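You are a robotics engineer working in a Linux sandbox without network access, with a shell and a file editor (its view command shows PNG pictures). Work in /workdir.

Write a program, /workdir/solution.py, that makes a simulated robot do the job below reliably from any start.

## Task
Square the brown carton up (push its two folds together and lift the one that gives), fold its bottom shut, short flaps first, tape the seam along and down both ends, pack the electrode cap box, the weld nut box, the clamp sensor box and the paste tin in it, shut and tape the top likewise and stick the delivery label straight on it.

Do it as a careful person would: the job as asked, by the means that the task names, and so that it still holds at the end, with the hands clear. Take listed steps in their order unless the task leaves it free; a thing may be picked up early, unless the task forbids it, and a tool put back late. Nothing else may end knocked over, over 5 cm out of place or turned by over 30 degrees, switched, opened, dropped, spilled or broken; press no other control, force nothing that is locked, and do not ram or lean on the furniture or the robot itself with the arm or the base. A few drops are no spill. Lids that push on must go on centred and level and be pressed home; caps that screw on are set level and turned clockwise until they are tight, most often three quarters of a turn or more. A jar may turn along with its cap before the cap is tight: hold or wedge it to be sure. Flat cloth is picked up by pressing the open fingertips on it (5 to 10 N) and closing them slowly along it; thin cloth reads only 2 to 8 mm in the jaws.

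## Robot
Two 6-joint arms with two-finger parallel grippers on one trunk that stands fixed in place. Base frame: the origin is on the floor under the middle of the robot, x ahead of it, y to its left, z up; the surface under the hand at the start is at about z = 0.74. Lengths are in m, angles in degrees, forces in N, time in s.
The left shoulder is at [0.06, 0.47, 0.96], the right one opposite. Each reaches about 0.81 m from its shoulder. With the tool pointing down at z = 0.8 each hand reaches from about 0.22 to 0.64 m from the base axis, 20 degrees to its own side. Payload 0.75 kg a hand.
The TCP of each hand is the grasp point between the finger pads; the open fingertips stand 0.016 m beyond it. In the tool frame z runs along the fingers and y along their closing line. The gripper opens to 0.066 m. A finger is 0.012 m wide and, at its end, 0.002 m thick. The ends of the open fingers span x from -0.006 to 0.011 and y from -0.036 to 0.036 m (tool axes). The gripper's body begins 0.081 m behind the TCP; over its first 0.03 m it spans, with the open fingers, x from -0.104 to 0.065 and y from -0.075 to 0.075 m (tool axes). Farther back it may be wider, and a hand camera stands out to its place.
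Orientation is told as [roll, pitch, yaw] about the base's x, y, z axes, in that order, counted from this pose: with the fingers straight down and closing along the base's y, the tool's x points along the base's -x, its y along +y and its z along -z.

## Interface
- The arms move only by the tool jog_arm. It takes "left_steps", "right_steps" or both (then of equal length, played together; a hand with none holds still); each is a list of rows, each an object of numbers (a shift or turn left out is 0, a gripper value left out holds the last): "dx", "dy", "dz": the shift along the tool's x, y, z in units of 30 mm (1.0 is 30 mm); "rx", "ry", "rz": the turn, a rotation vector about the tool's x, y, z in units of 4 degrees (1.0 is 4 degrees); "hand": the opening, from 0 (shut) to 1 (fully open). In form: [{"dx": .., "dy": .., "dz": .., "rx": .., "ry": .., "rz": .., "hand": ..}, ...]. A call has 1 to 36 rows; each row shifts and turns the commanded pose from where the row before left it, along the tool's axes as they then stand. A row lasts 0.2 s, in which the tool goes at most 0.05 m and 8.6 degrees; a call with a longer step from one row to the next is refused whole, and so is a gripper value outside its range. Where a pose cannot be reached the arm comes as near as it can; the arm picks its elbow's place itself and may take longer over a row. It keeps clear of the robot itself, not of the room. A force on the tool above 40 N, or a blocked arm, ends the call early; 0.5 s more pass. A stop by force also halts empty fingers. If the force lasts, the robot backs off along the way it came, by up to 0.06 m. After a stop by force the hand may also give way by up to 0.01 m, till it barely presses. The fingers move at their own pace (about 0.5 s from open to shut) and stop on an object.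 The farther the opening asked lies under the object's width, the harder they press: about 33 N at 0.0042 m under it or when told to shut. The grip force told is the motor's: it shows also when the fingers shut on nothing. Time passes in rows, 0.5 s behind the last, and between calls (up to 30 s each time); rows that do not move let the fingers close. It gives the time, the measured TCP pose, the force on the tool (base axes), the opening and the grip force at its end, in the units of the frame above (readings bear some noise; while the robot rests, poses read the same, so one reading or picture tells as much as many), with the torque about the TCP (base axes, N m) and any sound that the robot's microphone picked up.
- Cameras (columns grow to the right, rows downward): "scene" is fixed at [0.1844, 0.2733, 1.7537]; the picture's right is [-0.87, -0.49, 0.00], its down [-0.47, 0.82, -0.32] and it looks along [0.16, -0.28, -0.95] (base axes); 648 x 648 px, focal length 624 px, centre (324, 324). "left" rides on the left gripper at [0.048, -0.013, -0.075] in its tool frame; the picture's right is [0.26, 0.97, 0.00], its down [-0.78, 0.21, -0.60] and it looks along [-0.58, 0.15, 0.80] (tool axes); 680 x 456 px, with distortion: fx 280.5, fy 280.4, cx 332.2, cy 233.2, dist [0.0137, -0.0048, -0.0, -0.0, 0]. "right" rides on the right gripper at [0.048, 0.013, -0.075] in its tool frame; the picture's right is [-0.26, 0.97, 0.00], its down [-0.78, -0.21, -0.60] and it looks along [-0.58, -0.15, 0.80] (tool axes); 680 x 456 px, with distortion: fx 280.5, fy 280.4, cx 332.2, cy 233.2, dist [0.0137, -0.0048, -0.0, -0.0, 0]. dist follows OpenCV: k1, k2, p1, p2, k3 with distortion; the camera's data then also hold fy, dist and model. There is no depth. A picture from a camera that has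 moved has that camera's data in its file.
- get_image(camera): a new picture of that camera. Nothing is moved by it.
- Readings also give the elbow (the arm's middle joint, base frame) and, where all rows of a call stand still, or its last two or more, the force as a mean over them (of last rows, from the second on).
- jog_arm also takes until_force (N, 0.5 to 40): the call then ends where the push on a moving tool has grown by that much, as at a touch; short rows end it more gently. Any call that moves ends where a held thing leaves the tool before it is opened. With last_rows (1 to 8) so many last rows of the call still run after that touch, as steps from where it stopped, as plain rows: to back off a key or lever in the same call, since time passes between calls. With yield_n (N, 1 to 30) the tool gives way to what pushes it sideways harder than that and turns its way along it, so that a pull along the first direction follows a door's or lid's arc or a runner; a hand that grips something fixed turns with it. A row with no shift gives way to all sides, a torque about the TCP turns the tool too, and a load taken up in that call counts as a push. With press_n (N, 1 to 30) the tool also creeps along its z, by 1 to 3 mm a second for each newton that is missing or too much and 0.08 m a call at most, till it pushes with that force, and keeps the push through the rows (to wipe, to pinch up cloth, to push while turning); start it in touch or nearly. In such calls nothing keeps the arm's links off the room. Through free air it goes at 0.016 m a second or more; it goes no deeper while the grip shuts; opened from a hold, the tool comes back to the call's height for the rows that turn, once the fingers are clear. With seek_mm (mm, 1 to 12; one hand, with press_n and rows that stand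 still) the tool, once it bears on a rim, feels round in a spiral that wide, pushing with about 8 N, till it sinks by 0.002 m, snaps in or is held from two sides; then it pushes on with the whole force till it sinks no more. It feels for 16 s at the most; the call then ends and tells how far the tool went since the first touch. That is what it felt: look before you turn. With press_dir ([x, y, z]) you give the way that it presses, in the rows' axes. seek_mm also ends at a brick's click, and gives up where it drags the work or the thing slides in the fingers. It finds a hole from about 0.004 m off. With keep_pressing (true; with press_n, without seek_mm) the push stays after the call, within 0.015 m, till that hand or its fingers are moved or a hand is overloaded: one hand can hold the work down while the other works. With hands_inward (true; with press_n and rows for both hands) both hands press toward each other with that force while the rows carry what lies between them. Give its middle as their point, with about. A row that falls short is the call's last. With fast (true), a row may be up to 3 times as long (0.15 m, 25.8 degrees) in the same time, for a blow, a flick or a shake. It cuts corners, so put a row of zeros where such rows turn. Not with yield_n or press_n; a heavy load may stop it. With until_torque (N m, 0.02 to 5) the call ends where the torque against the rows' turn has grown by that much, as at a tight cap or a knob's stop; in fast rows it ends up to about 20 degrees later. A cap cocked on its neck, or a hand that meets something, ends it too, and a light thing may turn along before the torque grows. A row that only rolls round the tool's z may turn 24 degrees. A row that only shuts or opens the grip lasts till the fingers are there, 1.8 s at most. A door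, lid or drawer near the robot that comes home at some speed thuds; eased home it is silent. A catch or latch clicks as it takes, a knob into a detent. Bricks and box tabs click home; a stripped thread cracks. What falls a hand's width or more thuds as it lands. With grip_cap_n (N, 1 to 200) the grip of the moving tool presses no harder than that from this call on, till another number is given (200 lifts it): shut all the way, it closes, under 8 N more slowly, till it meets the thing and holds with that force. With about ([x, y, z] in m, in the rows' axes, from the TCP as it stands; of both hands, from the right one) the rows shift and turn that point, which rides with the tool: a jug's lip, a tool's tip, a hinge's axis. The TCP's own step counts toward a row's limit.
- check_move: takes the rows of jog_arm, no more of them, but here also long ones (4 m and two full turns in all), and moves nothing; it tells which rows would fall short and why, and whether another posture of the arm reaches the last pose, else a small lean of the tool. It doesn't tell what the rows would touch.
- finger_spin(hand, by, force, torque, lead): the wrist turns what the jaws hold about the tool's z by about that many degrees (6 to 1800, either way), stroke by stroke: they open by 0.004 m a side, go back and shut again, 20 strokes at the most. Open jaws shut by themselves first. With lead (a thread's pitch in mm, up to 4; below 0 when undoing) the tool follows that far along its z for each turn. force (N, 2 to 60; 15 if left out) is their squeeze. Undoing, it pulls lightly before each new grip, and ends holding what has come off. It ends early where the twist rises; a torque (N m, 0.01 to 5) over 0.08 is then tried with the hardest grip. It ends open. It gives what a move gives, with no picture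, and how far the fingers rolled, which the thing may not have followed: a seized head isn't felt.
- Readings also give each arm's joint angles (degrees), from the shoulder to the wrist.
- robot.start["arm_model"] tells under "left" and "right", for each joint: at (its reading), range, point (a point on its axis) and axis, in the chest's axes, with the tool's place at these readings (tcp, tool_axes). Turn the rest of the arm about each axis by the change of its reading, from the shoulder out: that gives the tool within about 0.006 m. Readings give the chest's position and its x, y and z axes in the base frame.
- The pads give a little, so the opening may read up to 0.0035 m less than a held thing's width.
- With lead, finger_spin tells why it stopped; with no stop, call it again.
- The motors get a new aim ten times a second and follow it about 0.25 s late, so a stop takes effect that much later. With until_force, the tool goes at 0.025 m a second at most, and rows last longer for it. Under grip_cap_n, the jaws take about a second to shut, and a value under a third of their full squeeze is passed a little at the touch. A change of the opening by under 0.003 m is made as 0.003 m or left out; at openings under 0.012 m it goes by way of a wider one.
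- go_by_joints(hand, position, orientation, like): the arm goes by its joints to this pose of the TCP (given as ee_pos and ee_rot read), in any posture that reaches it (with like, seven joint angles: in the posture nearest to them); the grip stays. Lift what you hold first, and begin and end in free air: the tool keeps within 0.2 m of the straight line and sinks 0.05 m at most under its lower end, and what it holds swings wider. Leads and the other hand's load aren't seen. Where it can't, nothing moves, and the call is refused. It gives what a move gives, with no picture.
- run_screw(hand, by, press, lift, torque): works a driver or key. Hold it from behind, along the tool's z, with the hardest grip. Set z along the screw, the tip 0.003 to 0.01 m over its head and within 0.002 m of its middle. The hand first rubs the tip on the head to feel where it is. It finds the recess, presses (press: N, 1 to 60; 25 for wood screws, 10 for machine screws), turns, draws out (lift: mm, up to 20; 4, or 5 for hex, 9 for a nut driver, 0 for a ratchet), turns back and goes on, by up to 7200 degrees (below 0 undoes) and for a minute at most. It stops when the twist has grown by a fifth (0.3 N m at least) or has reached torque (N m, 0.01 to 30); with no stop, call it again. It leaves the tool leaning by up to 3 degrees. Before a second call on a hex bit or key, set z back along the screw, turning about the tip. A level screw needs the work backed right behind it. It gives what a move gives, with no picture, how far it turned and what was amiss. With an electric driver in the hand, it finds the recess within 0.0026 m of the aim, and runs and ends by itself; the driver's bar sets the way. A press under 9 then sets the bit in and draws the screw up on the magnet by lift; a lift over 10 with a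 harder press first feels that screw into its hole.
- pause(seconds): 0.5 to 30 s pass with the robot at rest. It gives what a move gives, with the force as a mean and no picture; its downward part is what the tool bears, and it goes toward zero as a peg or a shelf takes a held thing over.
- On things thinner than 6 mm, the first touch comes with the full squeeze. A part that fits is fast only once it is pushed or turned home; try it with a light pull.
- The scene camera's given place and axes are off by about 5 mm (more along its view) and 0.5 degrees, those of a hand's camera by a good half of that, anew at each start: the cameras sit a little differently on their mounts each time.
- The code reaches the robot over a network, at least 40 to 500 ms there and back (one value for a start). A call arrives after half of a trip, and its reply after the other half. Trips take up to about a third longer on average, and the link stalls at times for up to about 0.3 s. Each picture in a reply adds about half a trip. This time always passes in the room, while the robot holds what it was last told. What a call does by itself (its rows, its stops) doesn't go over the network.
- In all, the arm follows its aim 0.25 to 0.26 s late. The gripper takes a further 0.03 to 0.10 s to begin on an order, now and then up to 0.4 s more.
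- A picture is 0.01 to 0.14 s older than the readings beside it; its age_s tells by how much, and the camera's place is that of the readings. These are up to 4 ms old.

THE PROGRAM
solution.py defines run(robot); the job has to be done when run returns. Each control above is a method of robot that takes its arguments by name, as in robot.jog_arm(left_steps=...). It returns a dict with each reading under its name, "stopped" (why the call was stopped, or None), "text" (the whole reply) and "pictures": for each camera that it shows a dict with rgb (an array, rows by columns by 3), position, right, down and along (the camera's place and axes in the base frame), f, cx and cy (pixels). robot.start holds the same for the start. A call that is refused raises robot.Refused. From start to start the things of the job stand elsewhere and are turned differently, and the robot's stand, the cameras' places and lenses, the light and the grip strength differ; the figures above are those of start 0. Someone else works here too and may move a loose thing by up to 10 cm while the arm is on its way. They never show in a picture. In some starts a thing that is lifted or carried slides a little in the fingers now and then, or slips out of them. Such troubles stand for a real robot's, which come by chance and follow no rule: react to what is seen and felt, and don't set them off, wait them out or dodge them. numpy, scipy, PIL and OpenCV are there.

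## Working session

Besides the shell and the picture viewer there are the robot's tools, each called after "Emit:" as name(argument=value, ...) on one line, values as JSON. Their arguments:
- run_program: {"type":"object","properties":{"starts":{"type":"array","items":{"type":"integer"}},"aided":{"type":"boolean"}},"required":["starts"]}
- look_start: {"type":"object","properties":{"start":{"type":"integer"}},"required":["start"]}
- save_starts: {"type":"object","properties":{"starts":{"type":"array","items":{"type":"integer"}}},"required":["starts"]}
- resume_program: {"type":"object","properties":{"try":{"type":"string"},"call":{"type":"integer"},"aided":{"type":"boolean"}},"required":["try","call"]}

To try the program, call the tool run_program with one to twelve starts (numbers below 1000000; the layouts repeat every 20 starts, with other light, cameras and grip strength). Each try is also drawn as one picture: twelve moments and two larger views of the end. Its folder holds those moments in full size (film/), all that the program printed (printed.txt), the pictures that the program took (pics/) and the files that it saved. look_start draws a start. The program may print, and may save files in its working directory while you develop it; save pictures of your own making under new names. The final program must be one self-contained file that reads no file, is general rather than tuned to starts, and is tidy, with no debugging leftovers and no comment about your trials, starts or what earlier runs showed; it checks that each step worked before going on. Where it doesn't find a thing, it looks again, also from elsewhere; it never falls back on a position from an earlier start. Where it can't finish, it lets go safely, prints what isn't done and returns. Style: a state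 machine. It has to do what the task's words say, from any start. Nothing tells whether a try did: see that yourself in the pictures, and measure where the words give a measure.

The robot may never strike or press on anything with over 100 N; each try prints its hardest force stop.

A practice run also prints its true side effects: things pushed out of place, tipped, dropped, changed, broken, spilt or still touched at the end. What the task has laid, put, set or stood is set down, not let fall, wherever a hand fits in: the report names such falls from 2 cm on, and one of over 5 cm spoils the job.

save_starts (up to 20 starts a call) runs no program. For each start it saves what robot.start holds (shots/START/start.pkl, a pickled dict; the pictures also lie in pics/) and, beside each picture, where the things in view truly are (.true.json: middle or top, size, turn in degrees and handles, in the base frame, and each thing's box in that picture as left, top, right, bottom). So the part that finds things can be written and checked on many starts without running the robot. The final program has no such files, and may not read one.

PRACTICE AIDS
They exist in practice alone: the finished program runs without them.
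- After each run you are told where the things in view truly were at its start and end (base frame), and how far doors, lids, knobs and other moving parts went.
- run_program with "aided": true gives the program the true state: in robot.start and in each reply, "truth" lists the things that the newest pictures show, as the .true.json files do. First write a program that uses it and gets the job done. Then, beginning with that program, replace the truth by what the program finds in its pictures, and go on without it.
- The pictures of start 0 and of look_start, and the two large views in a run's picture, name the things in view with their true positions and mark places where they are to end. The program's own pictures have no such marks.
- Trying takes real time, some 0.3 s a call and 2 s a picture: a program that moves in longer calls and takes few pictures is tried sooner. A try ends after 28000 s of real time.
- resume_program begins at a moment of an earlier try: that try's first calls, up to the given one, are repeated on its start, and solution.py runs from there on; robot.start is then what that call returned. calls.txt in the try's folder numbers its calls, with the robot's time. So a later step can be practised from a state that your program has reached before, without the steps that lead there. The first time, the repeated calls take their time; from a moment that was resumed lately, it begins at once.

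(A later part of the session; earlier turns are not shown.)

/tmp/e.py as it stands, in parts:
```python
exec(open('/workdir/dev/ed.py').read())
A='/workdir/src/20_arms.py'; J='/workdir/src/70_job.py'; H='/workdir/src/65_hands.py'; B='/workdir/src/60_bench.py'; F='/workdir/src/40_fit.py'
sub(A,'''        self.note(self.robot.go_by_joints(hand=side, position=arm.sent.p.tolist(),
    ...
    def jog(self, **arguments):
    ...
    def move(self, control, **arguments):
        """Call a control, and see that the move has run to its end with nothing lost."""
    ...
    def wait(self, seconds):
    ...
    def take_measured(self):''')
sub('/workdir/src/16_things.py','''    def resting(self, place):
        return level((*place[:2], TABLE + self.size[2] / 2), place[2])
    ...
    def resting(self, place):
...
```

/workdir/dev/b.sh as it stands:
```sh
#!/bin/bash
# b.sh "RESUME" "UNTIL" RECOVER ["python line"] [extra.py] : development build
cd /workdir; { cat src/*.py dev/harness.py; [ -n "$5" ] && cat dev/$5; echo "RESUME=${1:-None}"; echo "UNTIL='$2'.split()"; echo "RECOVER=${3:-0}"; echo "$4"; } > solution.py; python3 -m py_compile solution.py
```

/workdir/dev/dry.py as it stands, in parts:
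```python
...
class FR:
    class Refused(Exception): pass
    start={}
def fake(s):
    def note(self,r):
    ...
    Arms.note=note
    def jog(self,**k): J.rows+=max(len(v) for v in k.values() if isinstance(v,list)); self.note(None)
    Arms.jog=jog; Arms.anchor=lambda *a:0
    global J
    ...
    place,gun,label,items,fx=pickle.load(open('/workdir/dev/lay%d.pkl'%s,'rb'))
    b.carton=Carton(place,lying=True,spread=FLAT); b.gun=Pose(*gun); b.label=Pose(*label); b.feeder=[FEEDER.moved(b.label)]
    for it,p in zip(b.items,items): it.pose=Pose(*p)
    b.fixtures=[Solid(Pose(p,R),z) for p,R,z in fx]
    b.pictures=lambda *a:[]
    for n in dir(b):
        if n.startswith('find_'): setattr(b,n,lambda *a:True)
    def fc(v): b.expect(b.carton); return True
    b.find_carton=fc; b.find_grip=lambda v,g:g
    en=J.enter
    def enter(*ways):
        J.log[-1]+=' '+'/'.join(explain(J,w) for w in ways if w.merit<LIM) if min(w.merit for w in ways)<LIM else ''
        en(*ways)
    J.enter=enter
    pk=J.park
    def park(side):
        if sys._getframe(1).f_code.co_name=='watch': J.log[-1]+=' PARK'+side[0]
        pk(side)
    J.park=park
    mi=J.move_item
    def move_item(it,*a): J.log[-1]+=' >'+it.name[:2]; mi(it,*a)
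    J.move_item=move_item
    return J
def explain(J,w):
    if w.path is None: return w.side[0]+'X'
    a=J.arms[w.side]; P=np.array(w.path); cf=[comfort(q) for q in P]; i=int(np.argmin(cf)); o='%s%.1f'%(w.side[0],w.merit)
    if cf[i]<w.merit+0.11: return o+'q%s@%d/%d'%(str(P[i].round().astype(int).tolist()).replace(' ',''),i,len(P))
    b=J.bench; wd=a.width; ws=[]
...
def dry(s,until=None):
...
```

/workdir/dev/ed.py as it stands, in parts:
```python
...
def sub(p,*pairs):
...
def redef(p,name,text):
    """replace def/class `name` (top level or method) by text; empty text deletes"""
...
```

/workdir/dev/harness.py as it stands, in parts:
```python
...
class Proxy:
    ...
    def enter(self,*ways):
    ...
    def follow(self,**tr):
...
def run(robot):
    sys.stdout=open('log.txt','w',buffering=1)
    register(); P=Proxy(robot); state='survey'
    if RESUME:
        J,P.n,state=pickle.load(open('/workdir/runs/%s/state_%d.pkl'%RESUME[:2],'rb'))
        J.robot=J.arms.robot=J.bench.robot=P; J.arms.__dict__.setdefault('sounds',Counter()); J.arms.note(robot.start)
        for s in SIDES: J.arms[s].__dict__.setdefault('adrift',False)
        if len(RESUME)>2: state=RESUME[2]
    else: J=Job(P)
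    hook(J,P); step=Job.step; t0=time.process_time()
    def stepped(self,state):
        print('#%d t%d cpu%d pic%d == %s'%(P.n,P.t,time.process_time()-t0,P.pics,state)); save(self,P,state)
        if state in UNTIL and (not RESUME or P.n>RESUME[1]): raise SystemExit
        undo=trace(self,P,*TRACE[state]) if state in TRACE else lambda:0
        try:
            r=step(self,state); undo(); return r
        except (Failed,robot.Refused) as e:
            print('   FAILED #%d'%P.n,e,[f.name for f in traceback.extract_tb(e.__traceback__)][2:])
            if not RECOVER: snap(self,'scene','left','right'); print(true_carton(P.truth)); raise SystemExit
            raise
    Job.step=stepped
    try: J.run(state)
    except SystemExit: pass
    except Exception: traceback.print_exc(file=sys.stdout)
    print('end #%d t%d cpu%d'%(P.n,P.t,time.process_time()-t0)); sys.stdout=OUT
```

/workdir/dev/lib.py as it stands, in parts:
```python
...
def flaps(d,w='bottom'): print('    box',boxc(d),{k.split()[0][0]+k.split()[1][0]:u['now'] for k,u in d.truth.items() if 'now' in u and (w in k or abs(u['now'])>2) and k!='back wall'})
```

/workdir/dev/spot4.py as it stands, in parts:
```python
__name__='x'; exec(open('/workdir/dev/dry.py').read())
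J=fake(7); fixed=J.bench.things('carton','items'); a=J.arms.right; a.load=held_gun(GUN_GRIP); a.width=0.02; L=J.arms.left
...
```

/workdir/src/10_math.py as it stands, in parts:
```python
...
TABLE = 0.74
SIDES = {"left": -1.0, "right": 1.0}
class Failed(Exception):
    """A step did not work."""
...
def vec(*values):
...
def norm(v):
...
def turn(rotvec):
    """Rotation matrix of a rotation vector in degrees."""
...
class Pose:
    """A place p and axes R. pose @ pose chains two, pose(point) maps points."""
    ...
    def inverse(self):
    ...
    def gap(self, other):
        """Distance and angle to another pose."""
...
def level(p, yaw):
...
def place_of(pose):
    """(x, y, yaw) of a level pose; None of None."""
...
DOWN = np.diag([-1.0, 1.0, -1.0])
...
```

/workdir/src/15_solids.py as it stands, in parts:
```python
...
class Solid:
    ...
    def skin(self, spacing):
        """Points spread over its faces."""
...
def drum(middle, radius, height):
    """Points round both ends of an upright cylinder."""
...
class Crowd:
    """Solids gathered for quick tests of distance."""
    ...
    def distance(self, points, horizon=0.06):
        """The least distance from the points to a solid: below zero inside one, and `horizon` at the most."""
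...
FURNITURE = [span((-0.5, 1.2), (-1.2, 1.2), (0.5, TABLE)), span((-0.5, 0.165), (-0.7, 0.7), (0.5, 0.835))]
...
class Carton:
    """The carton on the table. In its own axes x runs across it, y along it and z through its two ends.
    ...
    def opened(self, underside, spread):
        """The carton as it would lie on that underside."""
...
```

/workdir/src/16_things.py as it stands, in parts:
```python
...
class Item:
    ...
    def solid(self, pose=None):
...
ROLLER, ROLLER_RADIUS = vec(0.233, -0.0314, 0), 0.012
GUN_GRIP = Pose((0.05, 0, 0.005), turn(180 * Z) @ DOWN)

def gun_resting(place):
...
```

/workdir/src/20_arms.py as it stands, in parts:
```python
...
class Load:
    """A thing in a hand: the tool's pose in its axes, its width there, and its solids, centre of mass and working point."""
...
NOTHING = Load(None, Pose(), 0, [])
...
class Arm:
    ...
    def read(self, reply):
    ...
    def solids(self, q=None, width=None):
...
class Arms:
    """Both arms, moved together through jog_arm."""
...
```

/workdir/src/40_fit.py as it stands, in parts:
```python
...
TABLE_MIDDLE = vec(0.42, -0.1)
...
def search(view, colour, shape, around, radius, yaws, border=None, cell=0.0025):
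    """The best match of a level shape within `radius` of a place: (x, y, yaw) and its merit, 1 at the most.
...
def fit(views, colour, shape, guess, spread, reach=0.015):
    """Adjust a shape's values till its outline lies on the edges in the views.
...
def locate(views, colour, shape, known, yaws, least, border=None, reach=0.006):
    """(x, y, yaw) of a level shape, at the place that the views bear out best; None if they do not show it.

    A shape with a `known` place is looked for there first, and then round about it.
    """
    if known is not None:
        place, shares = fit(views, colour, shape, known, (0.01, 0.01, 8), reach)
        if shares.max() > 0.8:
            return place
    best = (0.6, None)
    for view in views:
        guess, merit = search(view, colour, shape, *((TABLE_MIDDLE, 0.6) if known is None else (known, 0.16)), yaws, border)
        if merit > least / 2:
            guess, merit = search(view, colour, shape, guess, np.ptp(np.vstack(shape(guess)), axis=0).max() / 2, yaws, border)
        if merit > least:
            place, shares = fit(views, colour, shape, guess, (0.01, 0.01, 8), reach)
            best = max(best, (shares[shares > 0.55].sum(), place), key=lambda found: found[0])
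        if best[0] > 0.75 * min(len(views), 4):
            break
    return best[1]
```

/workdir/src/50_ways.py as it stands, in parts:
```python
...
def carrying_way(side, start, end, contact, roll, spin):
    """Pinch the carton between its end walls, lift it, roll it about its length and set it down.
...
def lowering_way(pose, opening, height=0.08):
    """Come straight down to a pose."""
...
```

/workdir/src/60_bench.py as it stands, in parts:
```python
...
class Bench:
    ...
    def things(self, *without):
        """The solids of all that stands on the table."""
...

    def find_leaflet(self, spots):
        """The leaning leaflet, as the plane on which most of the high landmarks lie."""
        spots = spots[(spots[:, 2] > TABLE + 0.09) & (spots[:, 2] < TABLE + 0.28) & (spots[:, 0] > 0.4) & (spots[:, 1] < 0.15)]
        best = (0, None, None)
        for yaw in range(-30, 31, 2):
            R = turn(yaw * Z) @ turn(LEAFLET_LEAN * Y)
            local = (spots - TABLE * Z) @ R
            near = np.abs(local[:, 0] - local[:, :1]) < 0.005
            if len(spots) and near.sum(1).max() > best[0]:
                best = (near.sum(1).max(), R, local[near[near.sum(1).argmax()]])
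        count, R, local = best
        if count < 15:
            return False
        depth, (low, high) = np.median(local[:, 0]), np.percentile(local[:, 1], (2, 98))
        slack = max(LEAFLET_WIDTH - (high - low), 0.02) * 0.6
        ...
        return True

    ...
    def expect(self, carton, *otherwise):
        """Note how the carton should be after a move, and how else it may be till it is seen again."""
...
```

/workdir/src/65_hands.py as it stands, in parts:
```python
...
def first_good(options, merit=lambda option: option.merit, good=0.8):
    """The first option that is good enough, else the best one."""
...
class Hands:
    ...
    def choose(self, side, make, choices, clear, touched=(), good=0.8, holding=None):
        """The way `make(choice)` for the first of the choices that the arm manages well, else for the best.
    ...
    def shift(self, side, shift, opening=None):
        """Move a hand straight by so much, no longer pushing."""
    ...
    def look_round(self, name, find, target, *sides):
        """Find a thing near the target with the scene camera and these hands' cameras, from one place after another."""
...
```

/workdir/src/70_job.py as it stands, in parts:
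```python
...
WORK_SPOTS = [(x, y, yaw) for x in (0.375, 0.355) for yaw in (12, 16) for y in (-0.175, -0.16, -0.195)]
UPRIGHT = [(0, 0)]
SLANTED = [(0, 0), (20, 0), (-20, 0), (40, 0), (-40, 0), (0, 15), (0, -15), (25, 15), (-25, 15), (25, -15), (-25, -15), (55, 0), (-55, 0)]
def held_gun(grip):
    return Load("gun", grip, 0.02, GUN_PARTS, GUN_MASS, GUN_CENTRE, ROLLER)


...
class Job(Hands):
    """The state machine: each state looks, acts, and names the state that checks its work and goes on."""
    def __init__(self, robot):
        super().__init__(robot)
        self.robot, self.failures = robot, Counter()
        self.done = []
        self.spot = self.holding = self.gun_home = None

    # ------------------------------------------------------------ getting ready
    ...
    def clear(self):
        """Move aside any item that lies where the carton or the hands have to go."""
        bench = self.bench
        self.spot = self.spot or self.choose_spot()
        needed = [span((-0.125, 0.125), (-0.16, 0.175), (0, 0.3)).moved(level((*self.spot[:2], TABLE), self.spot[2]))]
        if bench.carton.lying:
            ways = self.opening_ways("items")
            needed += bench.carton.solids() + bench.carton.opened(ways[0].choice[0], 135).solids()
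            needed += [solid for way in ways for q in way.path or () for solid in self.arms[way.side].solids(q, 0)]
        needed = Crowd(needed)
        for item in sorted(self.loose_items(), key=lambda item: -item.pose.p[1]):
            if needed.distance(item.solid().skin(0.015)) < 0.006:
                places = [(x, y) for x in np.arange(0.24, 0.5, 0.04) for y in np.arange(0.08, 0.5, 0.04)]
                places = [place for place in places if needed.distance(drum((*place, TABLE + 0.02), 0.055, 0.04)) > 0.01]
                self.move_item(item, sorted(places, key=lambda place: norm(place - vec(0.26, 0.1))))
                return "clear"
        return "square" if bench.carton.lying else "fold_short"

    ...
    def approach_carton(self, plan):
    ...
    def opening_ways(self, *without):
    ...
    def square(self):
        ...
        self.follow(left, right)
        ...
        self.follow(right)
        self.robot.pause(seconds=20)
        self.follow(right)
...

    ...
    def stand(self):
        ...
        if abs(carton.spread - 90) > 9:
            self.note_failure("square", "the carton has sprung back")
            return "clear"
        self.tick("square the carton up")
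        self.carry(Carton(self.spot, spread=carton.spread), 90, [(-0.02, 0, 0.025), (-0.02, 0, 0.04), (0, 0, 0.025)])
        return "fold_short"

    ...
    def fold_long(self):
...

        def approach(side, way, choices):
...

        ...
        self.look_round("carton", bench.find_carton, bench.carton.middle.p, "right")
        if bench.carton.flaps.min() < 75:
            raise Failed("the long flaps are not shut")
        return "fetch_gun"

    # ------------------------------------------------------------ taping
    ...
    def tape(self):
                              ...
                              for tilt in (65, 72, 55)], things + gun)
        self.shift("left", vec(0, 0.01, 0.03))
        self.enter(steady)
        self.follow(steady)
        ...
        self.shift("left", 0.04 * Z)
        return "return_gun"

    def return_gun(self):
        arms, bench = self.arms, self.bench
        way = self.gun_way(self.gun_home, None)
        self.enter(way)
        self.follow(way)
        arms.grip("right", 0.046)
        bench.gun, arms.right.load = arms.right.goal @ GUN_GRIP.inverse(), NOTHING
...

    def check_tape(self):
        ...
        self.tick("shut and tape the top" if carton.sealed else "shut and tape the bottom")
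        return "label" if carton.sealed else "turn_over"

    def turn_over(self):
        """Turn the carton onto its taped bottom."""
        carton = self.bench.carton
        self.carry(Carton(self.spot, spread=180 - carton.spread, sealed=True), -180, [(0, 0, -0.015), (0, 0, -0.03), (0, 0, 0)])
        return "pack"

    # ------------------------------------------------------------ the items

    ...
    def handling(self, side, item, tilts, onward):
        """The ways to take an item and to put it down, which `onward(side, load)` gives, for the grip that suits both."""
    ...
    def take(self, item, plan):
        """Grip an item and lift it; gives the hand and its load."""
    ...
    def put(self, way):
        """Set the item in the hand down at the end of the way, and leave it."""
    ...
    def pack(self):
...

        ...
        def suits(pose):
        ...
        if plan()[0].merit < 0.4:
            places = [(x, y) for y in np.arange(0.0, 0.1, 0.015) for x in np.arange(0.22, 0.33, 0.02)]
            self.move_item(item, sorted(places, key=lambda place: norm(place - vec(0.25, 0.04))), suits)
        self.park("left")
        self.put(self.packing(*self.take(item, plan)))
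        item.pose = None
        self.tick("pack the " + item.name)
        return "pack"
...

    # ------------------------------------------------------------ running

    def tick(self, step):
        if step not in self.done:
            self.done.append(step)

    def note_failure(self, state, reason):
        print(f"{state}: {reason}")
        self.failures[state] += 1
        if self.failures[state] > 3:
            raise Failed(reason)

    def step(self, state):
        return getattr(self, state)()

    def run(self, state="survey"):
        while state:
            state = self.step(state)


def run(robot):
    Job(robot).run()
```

```bash
cd /workdir; sed -i "s#'/workdir/src/#'src/#g" /tmp/e.py; python3 /tmp/e.py; cat > /tmp/e2.py <<'E'
exec(open('/workdir/dev/ed.py').read())
J='src/70_job.py'; B='src/60_bench.py'; F='src/40_fit.py'
sub(J,'''UPRIGHT = [(0, 0)]''','''GUN_ASIDE = gun_resting((0.34, -0.66, 0))
UPRIGHT = [(0, 0)]''',
'''Load("gun", grip''','''Load("tape gun", grip''',
'''        self.robot, self.failures = robot, Counter()
        self.done = []
        self.spot = self.holding = self.gun_home = None
''','''        self.to_do = ["square the carton up", "shut and tape the bottom", *(f"pack the {item}" for item in self.bench.items),
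                      "shut and tape the top", "stick the label on"]
        self.failures, self.failed_state = Counter(), None
        self.spot = self.holding = self.gun_home = None
        self.pressing = False
''',
'''        self.robot.pause(seconds=20)''','''        arms.wait(20)''',
'''            self.note_failure("square", "the carton has sprung back")
            return "clear"
''','''            return self.note_failure("square", "the carton has sprung back")
''',
'''        if bench.carton.flaps.min() < 75:
            raise Failed("the long flaps are not shut")
''','''        if bench.carton.flaps.min() < 75:
            raise Failed("the long flaps are not shut")
        self.pressing = True
''',
'''        self.shift("left", vec(0, 0.01, 0.03))
''','''        self.pressing = False
        self.shift("left", vec(0, 0.01, 0.03))
''',
'''            ways = self.opening_ways("items")
            needed += bench.carton.solids() + bench.carton.opened(ways[0].choice[0], 135).solids()
            needed += [solid for way in ways for q in way.path or () for solid in self.arms[way.side].solids(q, 0)]
        needed = Crowd(needed)
''','''            ways = self.opening_ways("items", "gun")
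            squared = bench.carton.opened(ways[0].choice[0], 90)
            needed += bench.carton.solids() + bench.carton.opened(ways[0].choice[0], 135).solids()
            needed += [solid for way in ways for q in way.path or () for solid in self.arms[way.side].solids(q, 0)]
            if not self.gun_home and min(self.opening_ways("items")[1].merit,
                                         self.standing_ways(squared, "items")[1].merit) < 0.4:
                self.take_gun()
                self.put_gun(GUN_ASIDE)
        needed = Crowd(needed)
''')
redef(J,'carry','''
    def carrying_ways(self, start, end, roll, contacts, *without):
        """Both hands' ways to carry the carton, rolling it by so much, till it stands as `end` does."""
        def ways(contact):
            spins = {"left": (70, 40, 0, 110, 180), "right": (-90, -80, -70, 90) if roll == 90 else (roll, 0)}
            return [self.choose(side, lambda spin: carrying_way(side, start.middle, end.middle, vec(*contact), roll, spin),
                                spins[side], self.bench.things("carton", *without)) for side in SIDES]

        return first_good(map(ways, contacts), least_merit, 0.6)

    def standing_ways(self, carton, *without):
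        return self.carrying_ways(carton, Carton(self.spot), 90, [(-0.02, 0, 0.025), (-0.02, 0, 0.04), (0, 0, 0.025)], *without)

    def carry(self, plan, end):
        both = self.approach_carton(plan)
        self.bench.expect(end, self.bench.carton)
        self.follow(*both)
''')
sub(J,'''        self.carry(Carton(self.spot, spread=carton.spread), 90, [(-0.02, 0, 0.025), (-0.02, 0, 0.04), (0, 0, 0.025)])''',
'''        self.carry(lambda: self.standing_ways(self.bench.carton), Carton(self.spot, spread=carton.spread))''')
redef(J,'turn_over','''
    def turn_over(self):
        """Turn the carton onto its taped bottom."""
        end = Carton(self.spot, spread=180 - self.bench.carton.spread, sealed=True)
        self.carry(lambda: self.carrying_ways(self.bench.carton, end, -180, [(0, 0, -0.015), (0, 0, -0.03), (0, 0, 0)]), end)
        return "pack"
''')
redef(J,'gun_way','''
    def gun_way(self, gun, opening, grips):
        """The right hand's way down to the gun, or down with it; the jaws may meet its handle somewhat askew."""
        def way(choice):
            grip, twist = choice
            return lowering_way(gun @ Pose(grip.p, turn(twist * Z) @ grip.R), opening, 0.08 if opening else 0.14)

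        choices = [(grip, twist) for grip in grips for twist in (0, 5, -5, 10, -10, 15, -15, 20, -20)]
        return self.choose("right", way, choices, self.bench.things("gun"), good=0.35)
''')
redef(J,'fetch_gun','''
    def take_gun(self):
        arms, bench = self.arms, self.bench
        self.look_round("tape gun", bench.find_gun, bench.gun(0.05, 0, 0), "right")
        way, = self.approach("tape gun", bench.find_gun, lambda: bench.gun,
                             lambda: [self.gun_way(bench.gun, 0.046, (GUN_GRIP, GUN_GRIP_REVERSED))])
        self.follow(way)
        arms.grip("right", 0)
        if not 0.014 < arms.right.width < 0.028:
            raise Failed("the right hand has missed the tape gun")
        self.gun_home, bench.gun, arms.right.load = self.gun_home or bench.gun, None, held_gun(way.choice[0])
        self.shift("right", 0.14 * Z)

    def put_gun(self, place):
        arms = self.arms
        grip = min((GUN_GRIP, GUN_GRIP_REVERSED), key=lambda grip: grip.gap(arms.right.load.grip)[1])
        way = self.gun_way(place, None, [grip])
        self.enter(way)
        self.follow(way)
        arms.grip("right", 0.046)
        self.bench.gun, arms.right.load = arms.right.goal @ grip.inverse(), NOTHING
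        self.shift("right", 0.08 * Z)

    def fetch_gun(self):
        """Take the tape gun; if it can only be had the wrong way round, lay it where it can be taken properly."""
        self.take_gun()
        if self.arms.right.load.grip is GUN_GRIP:
            return "tape"
        self.put_gun(GUN_ASIDE)
        return "fetch_gun"
''')
redef(J,'return_gun','''
    def return_gun(self):
        """Lay the gun aside while it is still needed, and back in its place after that."""
        self.put_gun(self.gun_home if self.bench.carton.sealed else GUN_ASIDE)
        return "check_tape"
''')
s=open('/workdir/'+J).read()
s=s[:s.index('    # ------------------------------------------------------------ running')]+'''    # ------------------------------------------------------------ running

    def tick(self, step):
        if step in self.to_do:
            self.to_do.remove(step)
            self.failures.clear()

    def note_failure(self, state, reason):
        print(f"{state}: {reason}")
        self.failures[state] += 1
        self.failed_state = self.failed_state if state == "recover" else state
        return "recover" if self.failures[state] <= RETRIES else "give_up"

    def free_hands(self):
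        """Find out what the hands still hold, and take them out of what they touch."""
        arms = self.arms
        arms.wait(1)
        for side in SIDES:
            arm = arms[side]
            if arm.has_lost_load():
                self.bench.dropped(arm.load.thing, arm.pose @ arm.load.grip.inverse())
                arm.load = NOTHING
            if arm.load is NOTHING and arm.opening in (0, None) and 0.002 < arm.width < 0.06:
                arms.grip(side, arm.width + 0.01)
        self.back_off("right")
        if not self.pressing:
            self.back_off("left")

    def recover(self):
        """After a failure, get the hands free and name the state that takes the job up again."""
        self.free_hands()
        for side in SIDES:
            if isinstance(self.arms[side].load.thing, Item):
                self.put_aside(side)
        if self.arms.right.load is not NOTHING:
            if self.pressing and self.arms.right.load.grip.gap(GUN_GRIP)[1] < 15:
                return "tape"
            self.put_gun(GUN_ASIDE)
        return "fetch_gun" if self.pressing else TAKE_UP[self.failed_state]

    def give_up(self):
        try:
            self.pressing = False
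            self.recover()
        except Failed as failure:
            print(f"letting go: {failure}")

    def step(self, state):
        return getattr(self, state)()

    def run(self, state="survey"):
        while state:
            try:
                state = self.step(state)
            except Failed as failure:
                state = self.note_failure(state, failure)
        print("not done: " + ", ".join(self.to_do) if self.to_do else "done")


def run(robot):
    Job(robot).run()
'''
open('/workdir/'+J,'w').write(s)
sub(J,'''GUN_ASIDE =''','''RETRIES = 3
TAKE_UP = {"survey": "survey", "clear": "clear", "square": "clear", "stand": "stand", "fold_short": "fold_short", "fold_long": "fold_short",
           "fetch_gun": "check_tape", "tape": "check_tape", "return_gun": "check_tape", "check_tape": "fold_short",
           "turn_over": "turn_over", "pack": "pack", "label": "label"}
GUN_ASIDE =''')
redef(J,'move_item','''
    def free_places(self, item, places, suits=lambda pose: True):
        """The item's poses at the first of the places that are free and suit."""
        crowd = Crowd(self.bench.things(item) + FURNITURE[1:])
        poses = (item.resting((*place, yaw)) for place in places for yaw in range(0, 180, 30))
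        return list(islice((pose for pose in poses if crowd.distance(item.solid(pose).skin(0.02)) > 0.025 and suits(pose)), 24))

    def setting(self, side, load, poses):
        flips = [pose @ level(0 * Z, flip) for pose in poses for flip in (0, 180)]
        return self.choose(side, lambda pose: lowering_way(pose @ load.grip, None), flips, self.bench.things(load.thing), holding=load)

    def move_item(self, item, poses):
        def plan():
            options = (self.handling(side, item, SLANTED, lambda side, load: self.setting(side, load, poses)) for side in SIDES)
            return first_good(options, least_merit, 0.4)

        self.put(self.setting(*self.take(item, plan), poses))

    def put_aside(self, side):
        """Set the item in a hand down on a free part of the table."""
        load = self.arms[side].load
        self.put(self.setting(side, load, self.free_places(load.thing, ASIDE if side == "left" else BETWEEN_HANDS)))
''')
sub(J,'''                places = [(x, y) for x in np.arange(0.24, 0.5, 0.04) for y in np.arange(0.08, 0.5, 0.04)]
                places = [place for place in places if needed.distance(drum((*place, TABLE + 0.02), 0.055, 0.04)) > 0.01]
                self.move_item(item, sorted(places, key=lambda place: norm(place - vec(0.26, 0.1))))
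''','''                places = [place for place in ASIDE if needed.distance(drum((*place, TABLE + 0.02), 0.055, 0.04)) > 0.01]
                self.move_item(item, self.free_places(item, places))
''','''            places = [(x, y) for y in np.arange(0.0, 0.1, 0.015) for x in np.arange(0.22, 0.33, 0.02)]
            self.move_item(item, sorted(places, key=lambda place: norm(place - vec(0.25, 0.04))), suits)
''','''            self.move_item(item, self.free_places(item, BETWEEN_HANDS, suits))
''','''UPRIGHT = [(0, 0)]''','''ASIDE = sorted(((x, y) for x in np.arange(0.24, 0.5, 0.04) for y in np.arange(0.08, 0.5, 0.04)), key=lambda place: norm(place - vec(0.26, 0.1)))
BETWEEN_HANDS = sorted(((x, y) for x in np.arange(0.22, 0.33, 0.02) for y in np.arange(0, 0.1, 0.015)), key=lambda place: norm(place - vec(0.25, 0.04)))
UPRIGHT = [(0, 0)]''',
'''        self.tick("pack the " + item.name)''','''        self.tick(f"pack the {item}")''')
sub('src/16_things.py','''GUN_GRIP = Pose((0.05, 0, 0.005), turn(180 * Z) @ DOWN)''','''GUN_GRIP, GUN_GRIP_REVERSED = (Pose((0.05, 0, 0.005), turn(yaw * Z) @ DOWN) for yaw in (180, 0))''')
sub(B,'''    def find_leaflet(self''','''    def dropped(self, thing, pose):
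        """Note that a thing has fallen from a pose, and is to be looked for under it."""
        if isinstance(thing, Item):
            thing.pose = thing.resting(place_of(pose))
        else:
            self.gun = gun_resting(place_of(pose))

    def find_leaflet(self''')
sub(F,'''    best = (0.6, None)
    for view in views:
        guess, merit = search(view, colour, shape, *((TABLE_MIDDLE, 0.6) if known is None else (known, 0.16)), yaws, border)
        if merit > least / 2:
            guess, merit = search(view, colour, shape, guess, np.ptp(np.vstack(shape(guess)), axis=0).max() / 2, yaws, border)
        if merit > least:
            place, shares = fit(views, colour, shape, guess, (0.01, 0.01, 8), reach)
            best = max(best, (shares[shares > 0.55].sum(), place), key=lambda found: found[0])
        if best[0] > 0.75 * min(len(views), 4):
            break
    return best[1]''','''    best = (0.6, None)
    for view in views:
        guess, merit = search(view, colour, shape, *((TABLE_MIDDLE, 0.6) if known is None else (known, 0.22)), yaws, border)
        if merit > least / 2:
            guess, merit = search(view, colour, shape, guess, np.ptp(np.vstack(shape(guess)), axis=0).max() / 2, yaws, border)
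        if merit > least:
            place, shares = fit(views, colour, shape, guess, (0.01, 0.01, 8), reach)
            best = max(best, (shares[shares > 0.55].sum(), place), key=lambda found: found[0])
        if best[0] > 0.75 * min(len(views), 4):
            break
    return best[1]''')
# dev updates
sub('dev/harness.py',"J.robot=J.arms.robot=J.bench.robot=P; J.arms.__dict__.setdefault('sounds',Counter()); J.arms.note(robot.start)","J.robot=J.arms.robot=J.bench.robot=P; J.arms.note(robot.start)\n        for k,v in Job(P).__dict__.items(): J.__dict__.setdefault(k,v)\n        J.arms.__dict__.setdefault('sounds',Counter())",
"    else: J=Job(P)","    else: J=Job(P); J.robot=P")
sub('dev/dry.py','''    def jog(self,**k): J.rows+=max(len(v) for v in k.values() if isinstance(v,list)); self.note(None)
    Arms.jog=jog; Arms.anchor=lambda *a:0''','''    def move(self,c,**k): J.rows+=max(len(v) for v in k.values() if isinstance(v,list)); self.note(None); self.sounds['rip']+=1
    Arms.move=move; Arms.wait=lambda *a:0''','''    start={}''','''    start={}; jog_arm=go_by_joints=None''',
'''    b.find_carton=fc;''','''    b.untaped=lambda v:[]; b.find_carton=fc;''',
'''    J.move_item=move_item''','''    J.move_item=move_item
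    tg=J.take_gun
    def take_gun():
        if J.state=='clear': J.log[-1]+=' >gun'
        tg()
    J.take_gun=take_gun''')
E
python3 /tmp/e2.py; time dev/two.sh dry.py $(seq 0 19)
```

```text
0 (0.355, -0.195, 12) 11s rows3086 clear: >cl pack: >el r0.3carton@7/9 pack: >pa r0.2carton@7/9 pack: >cl r0.2carton@8/9 pack: >we r0.2carton@8/9 tape: r0.2q[-16,27,159,-29,-95,40]@1/52 r0.2q[-16,27,159,-29,-95,40]@1/52
2 (0.375, -0.195, 16) 10s rows3028 clear: >cl clear: >we turn_over: r0.4q[-6,34,101,68,107,-79]@15/29 pack: >el r0.3carton@8/9 pack: >we r0.2carton@7/9 pack: >cl r0.2carton@8/9 pack: >pa r0.2carton@7/9
4 (0.355, -0.16, 16) 5s rows1177 fold_short: l0.4q[68,15,107,131,7,-134]@4/29 pack: >pa r-0.0carton@3/4 FAILED the right hand cannot get at its work @['pack', 'move_item', 'move_item', 'take', 'approach_item', 'approach', 'enter', 'enter']
6 (0.375, -0.16, 16) 13s rows3112 clear: >cl fetch_gun: r0.5q[-13,2,130,0,47,162]@0/4 pack: >el r0.3carton@7/9 pack: >cl r0.2carton@7/9 pack: >we r0.2carton@7/9 pack: >pa r0.2carton@7/9 return_gun: r0.5q[-13,-5,125,0,60,162]@0/6
8 (0.375, -0.195, 16) 10s rows2965 clear: >el turn_over: r0.4q[-6,34,101,68,107,-79]@15/29 pack: >el r0.3carton@8/9 pack: >cl r0.2carton@8/9 pack: >we r0.2carton@7/9 pack: >pa r0.2carton@7/9
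10 (0.375, -0.195, 16) 9s rows2851 clear: >cl fetch_gun: r0.4q[-18,18,107,0,55,163]@0/4 turn_over: r0.4q[-6,34,101,68,107,-79]@15/29 pack: r0.3carton@8/9 pack: >we r0.2carton@7/9 pack: >pa r0.2carton@7/9 pack: >cl r0.2carton@8/9 return_gun: r0.4q[-18,12,103,0,65,163]@0/6
12 (0.375, -0.195, 16) 11s rows3071 clear: >el turn_over: r0.4q[-6,34,101,68,107,-79]@15/29 pack: >cl r0.2carton@8/9 pack: >pa r0.2carton@7/9 pack: >el r0.3carton@8/9 pack: >we r0.2carton@7/9
14 (0.375, -0.195, 16) 14s rows3122 clear: >el clear: >cl turn_over: r0.4q[-6,34,101,68,107,-79]@15/29 pack: >we r0.2carton@7/9 pack: >pa r0.2carton@7/9 pack: >el r0.3carton@8/9 pack: >cl r0.2carton@8/9
16 (0.355, -0.16, 16) 12s rows3131 clear: >we clear: >cl l0.5carton@3/4 fold_short: l0.4q[68,15,107,131,7,-134]@4/29 pack: >we r0.2carton@8/9 pack: >cl r0.2carton@8/9 pack: >el r0.3carton@8/9 pack: >pa r0.2carton@8/9 tape: r0.4q[-6,26,156,-22,-92,42]@1/50 r0.4q[-6,26,156,-22,-92,42]@1/50
18 (0.355, -0.16, 16) 12s rows3084 clear: >gun r0.5q[-11,9,121,0,50,162]@0/4 >el fold_short: l0.4q[68,15,107,131,7,-134]@4/29 pack: >el r0.3carton@8/9 pack: >cl r0.2carton@8/9 pack: >pa r0.2carton@8/9 pack: >we r0.2carton@8/9 tape: r0.4q[-6,26,156,-22,-92,42]@1/50 r0.4q[-6,26,156,-22,-92,42]@1/50 return_gun: r0.5q[-11,2,116,0,61,162]@0/6
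1 (0.375, -0.195, 16) 10s rows2958 clear: >cl turn_over: r0.4q[-6,34,101,68,107,-79]@15/29 pack: >we r0.2carton@7/9 pack: >el r0.3carton@8/9 pack: >pa r0.2carton@7/9 pack: >cl r0.2carton@8/9
3 (0.375, -0.195, 16) 10s rows3053 clear: >el clear: >we turn_over: r0.4q[-6,34,101,68,107,-79]@15/29 pack: >el r0.3carton@8/9 pack: >we r0.2carton@7/9 pack: >pa r0.2carton@7/9 pack: >cl r0.2carton@8/9
5 (0.375, -0.195, 16) 10s rows2999 clear: >cl clear: >el turn_over: r0.4q[-6,34,101,68,107,-79]@15/29 pack: >cl r0.2carton@8/9 pack: >we r0.2carton@7/9 pack: >pa r0.2carton@7/9 pack: >el r0.3carton@8/9
7 (0.375, -0.16, 16) 12s rows2978 clear: >el clear: >cl pack: >we r0.2carton@7/9 pack: >pa r0.2carton@7/9 pack: >el r0.3carton@7/9 pack: >cl r0.2carton@7/9
9 (0.375, -0.195, 16) 10s rows2772 square: l0.4cl@3/21 fetch_gun: r0.5q[-23,13,114,0,52,162]@0/4 turn_over: r0.4q[-6,34,101,68,107,-79]@15/29 pack: r0.3carton@8/9 pack: >cl r0.2carton@8/9 pack: >we r0.2carton@7/9 pack: >pa r0.2carton@7/9 return_gun: r0.5q[-23,7,110,0,63,162]@0/6
11 (0.375, -0.16, 16) 12s rows2758 square: l0.3cl@3/21 fetch_gun: r0.5q[-17,11,118,0,51,162]@0/4 pack: r0.4we@3/4 r0.3carton@7/9 pack: >we r0.2carton@7/9 pack: >cl r0.2carton@7/9 pack: >pa r0.2carton@7/9 return_gun: r0.5q[-17,5,113,0,62,162]@0/6
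13 (0.355, -0.16, 16) 13s rows2972 clear: >we clear: >el fold_short: l0.4q[68,15,107,131,7,-134]@4/29 pack: >cl r0.2carton@8/9 pack: >we r0.2carton@8/9 pack: >el r0.3carton@8/9 pack: >pa r0.2carton@8/9 tape: r0.4q[-6,26,156,-22,-92,42]@1/50 r0.4q[-6,26,156,-22,-92,42]@1/50
15 (0.375, -0.195, 16) 10s rows2932 clear: >cl l0.4q[55,54,47,-19,70,66]@0/4 turn_over: r0.4q[-6,34,101,68,107,-79]@15/29 pack: >cl r0.2carton@8/9 pack: >el r0.3carton@8/9 pack: >we r0.2carton@7/9 pack: >pa r0.2carton@7/9
17 (0.375, -0.195, 16) 11s rows3063 clear: >gun >el turn_over: r0.4q[-6,34,101,68,107,-79]@15/29 pack: >cl r0.2carton@8/9 pack: >we r0.2carton@7/9 pack: >pa r0.2carton@7/9 pack: >el r0.3carton@8/9
19 (0.375, -0.16, 16) 12s rows3117 clear: >cl clear: >el fetch_gun: r0.5q[-20,1,131,0,47,162]@0/4 pack: >we r0.2carton@7/9 pack: >pa r0.2carton@7/9 pack: >cl r0.2carton@7/9 pack: >el r0.3carton@7/9 return_gun: r0.5q[-20,-6,126,0,60,162]@0/6
real	1m56.323s
user	3m47.476s
sys	0m0.451s
```

```bash
cd /workdir; sed -i 's/needed = \[span((-0.125, 0.125), (-0.16, 0.175)/needed = [span((-0.125, 0.3), (-0.16, 0.175)/' src/70_job.py; python3 dev/dry.py 4; dev/b.sh None "label" 1
```

```text
4 (0.355, -0.16, 16) 4s rows113 clear: >pa r0.5q[43,61,54,-19,26,28]@3/4 square: FAILED there is no room where the left hand is to go @['square', 'approach_carton', 'approach', 'enter', 'enter', 'travel']
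```

Emit:
run_program(starts=[7,12], aided=true)

```text
start 7: the program ran to its end; ended at 575 s after 205 calls; force stops 0; side effects: none; picture: runs/091_start7/film.png
truly, at the start (base frame, m): brown carton middle [0.335, -0.165, 0.742], turned -90.0 degrees; electrode cap box middle [0.25, 0.025, 0.754], turned -2.0 degrees; brown carton inside top [0.29, -0.165, 0.828], turned -90.0 degrees; weld nut box middle [0.396, 0.162, 0.759], turned -178.0 degrees; clamp sensor box middle [0.402, 0.024, 0.757], turned 55.0 degrees; paste tin middle [0.276, 0.214, 0.758], turned 58.0 degrees; delivery label middle [0.5, 0.075, 0.815], turned -90.0 degrees; brown carton back top flap middle [0.429, -0.335, 0.752], turned to 0.0 degrees (shut 90.0, open 0.0); brown carton back wall middle [0.335, -0.335, 0.752], turned to 178.0 degrees (shut 90.0, open 0.0); leaflet middle [0.669, -0.27, 0.873], turned -90.0 degrees; brown carton front top flap middle [0.429, -0.165, 0.742], turned to 0.0 degrees (shut 90.0, open 0.0); brown carton left top flap middle [0.425, -0.13, 0.749], turned to 0.0 degrees (shut 90.0, open 0.0); brown carton left wall middle [0.335, -0.13, 0.749], turned to 2.0 degrees (shut 90.0, open 0.0); brown carton back bottom flap middle [0.241, -0.335, 0.752], turned to 0.0 degrees (shut 90.0, open 0.0); red tape gun middle [0.374, -0.566, 0.769], turned 10.0 degrees; brown carton front bottom flap middle [0.241, -0.165, 0.742], turned to 0.0 degrees (shut 90.0, open 0.0)
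truly, at the end (base frame, m): brown carton middle [0.464, -0.136, 0.792], turned -76.0 degrees; electrode cap box middle [0.404, 0.242, 0.754], turned -1.0 degrees; brown carton inside top [0.38, -0.157, 0.748], turned -76.0 degrees; weld nut box middle [0.243, 0.045, 0.759], turned -180.0 degrees; clamp sensor box middle [0.284, 0.322, 0.757], turned 0.0 degrees; paste tin middle [0.276, 0.214, 0.758], turned 58.0 degrees; delivery label middle [0.5, 0.075, 0.815], turned -90.0 degrees; brown carton left wall middle [0.351, -0.042, 0.792], turned to 87.7 degrees (shut 90.0, open 0.0); brown carton left top flap middle [0.351, -0.042, 0.882], turned to -0.0 degrees (shut 90.0, open 0.0); brown carton left bottom flap middle [0.363, -0.084, 0.746], turned to 89.9 degrees (shut 90.0, open 0.0); brown carton back wall middle [0.297, -0.185, 0.792], turned to 92.3 degrees (shut 90.0, open 0.0); brown carton back top flap middle [0.298, -0.185, 0.886], turned to 1.2 degrees (shut 90.0, open 0.0); brown carton front top flap middle [0.465, -0.136, 0.886], turned to -0.4 degrees (shut 90.0, open 0.0); brown carton back bottom flap middle [0.339, -0.174, 0.742], turned to 90.1 degrees (shut 90.0, open 0.0); brown carton front bottom flap middle [0.422, -0.147, 0.742], turned to 90.1 degrees (shut 90.0, open 0.0); label feeder middle [0.526, 0.075, 0.777], turned -90.0 degrees
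truly, parts that move: brown carton back top flap turns from 90 (shut) to 0 (open) degrees: 0 at the start, 0 to 2.5 on the way, 1.2 at the end; brown carton back wall turns from 90 (shut) to 0 (open) degrees: 178 at the start, 47 to 178 on the way, 92.3 at the end; brown carton front top flap turns from 90 (shut) to 0 (open) degrees: 0 at the start, -1.1 to 3 on the way, -0.4 at the end; brown carton left top flap turns from 90 (shut) to 0 (open) degrees: 0 at the start, 0 to 0 on the way, -0 at the end; brown carton left wall turns from 90 (shut) to 0 (open) degrees: 2 at the start, 2 to 133 on the way, 87.7 at the end; brown carton back bottom flap turns from 90 (shut) to 0 (open) degrees: 0 at the start, 0 to 90.3 on the way, 90.1 at the end; brown carton front bottom flap turns from 90 (shut) to 0 (open) degrees: 0 at the start, 0 to 90.3 on the way, 90.1 at the end; brown carton left bottom flap turns from 90 (shut) to 0 (open) degrees: 0 at the start, 0 to 95.2 on the way, 89.9 at the end

start 12: the program ran to its end; ended at 388 s after 189 calls; force stops 0; side effects: none; picture: runs/091_start12/film.png
truly, at the start (base frame, m): brown carton middle [0.402, -0.218, 0.742], turned -92.0 degrees; electrode cap box middle [0.409, -0.033, 0.754], turned -128.0 degrees; brown carton inside top [0.357, -0.217, 0.828], turned -92.0 degrees; weld nut box middle [0.495, 0.184, 0.759], turned -4.0 degrees; clamp sensor box middle [0.275, 0.072, 0.757], turned -5.0 degrees; paste tin middle [0.325, 0.145, 0.758], turned -176.0 degrees; delivery label middle [0.519, 0.019, 0.815], turned -100.0 degrees; brown carton back top flap middle [0.491, -0.391, 0.752], turned to 0.0 degrees (shut 90.0, open 0.0); brown carton back wall middle [0.397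, -0.388, 0.752], turned to 178.0 degrees (shut 90.0, open 0.0); brown carton back bottom flap middle [0.304, -0.386, 0.752], turned to 0.0 degrees (shut 90.0, open 0.0); brown carton front top flap middle [0.496, -0.221, 0.742], turned to 0.0 degrees (shut 90.0, open 0.0); brown carton left top flap middle [0.493, -0.186, 0.749], turned to 0.0 degrees (shut 90.0, open 0.0); label feeder middle [0.545, 0.014, 0.777], turned -100.0 degrees; brown carton left wall middle [0.403, -0.183, 0.749], turned to 2.0 degrees (shut 90.0, open 0.0); leaflet middle [0.711, -0.312, 0.873], turned -97.0 degrees; brown carton front bottom flap middle [0.308, -0.216, 0.742], turned to 0.0 degrees (shut 90.0, open 0.0)
truly, at the end (base frame, m): brown carton middle [0.412, -0.159, 0.742], turned -97.0 degrees; electrode cap box middle [0.242, 0.207, 0.754], turned 31.0 degrees; brown carton inside top [0.367, -0.154, 0.828], turned -97.0 degrees; weld nut box middle [0.495, 0.184, 0.759], turned -4.0 degrees; clamp sensor box middle [0.275, 0.072, 0.757], turned -5.0 degrees; paste tin middle [0.325, 0.145, 0.758], turned -176.0 degrees; delivery label middle [0.519, 0.019, 0.815], turned -100.0 degrees; brown carton back bottom flap middle [0.298, -0.316, 0.751], turned to 0.4 degrees (shut 90.0, open 0.0); brown carton left bottom flap middle [0.327, -0.113, 0.748], turned to 0.2 degrees (shut 90.0, open 0.0); brown carton front bottom flap middle [0.318, -0.148, 0.742], turned to 0.1 degrees (shut 90.0, open 0.0); brown carton back wall middle [0.391, -0.328, 0.752], turned to 178.0 degrees (shut 90.0, open 0.0); brown carton left wall middle [0.416, -0.124, 0.749], turned to 2.0 degrees (shut 90.0, open 0.0); brown carton right top flap middle [0.476, -0.374, 0.745], turned to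 -0.0 degrees (shut 90.0, open 0.0); brown carton back top flap middle [0.484, -0.339, 0.751], turned to 0.4 degrees (shut 90.0, open 0.0); label feeder middle [0.545, 0.014, 0.777], turned -100.0 degrees; brown carton left top flap middle [0.505, -0.135, 0.748], turned to 0.2 degrees (shut 90.0, open 0.0)
truly, parts that move: brown carton back top flap turns from 90 (shut) to 0 (open) degrees: 0 at the start, 0 to 0.6 on the way, 0.4 at the end; brown carton back wall turns from 90 (shut) to 0 (open) degrees: 178 at the start, 178 to 178 on the way, 178 at the end; brown carton back bottom flap turns from 90 (shut) to 0 (open) degrees: 0 at the start, 0 to 0.4 on the way, 0.4 at the end; brown carton front top flap turns from 90 (shut) to 0 (open) degrees: 0 at the start, -0.3 to 0.1 on the way, 0 at the end; brown carton left top flap turns from 90 (shut) to 0 (open) degrees: 0 at the start, 0 to 0.3 on the way, 0.2 at the end; brown carton left wall turns from 90 (shut) to 0 (open) degrees: 2 at the start, 2 to 2.1 on the way, 2 at the end; brown carton front bottom flap turns from 90 (shut) to 0 (open) degrees: 0 at the start, -0.2 to 0.3 on the way, 0.1 at the end; brown carton left bottom flap turns from 90 (shut) to 0 (open) degrees: 0 at the start, 0 to 0.3 on the way, 0.2 at the end
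```

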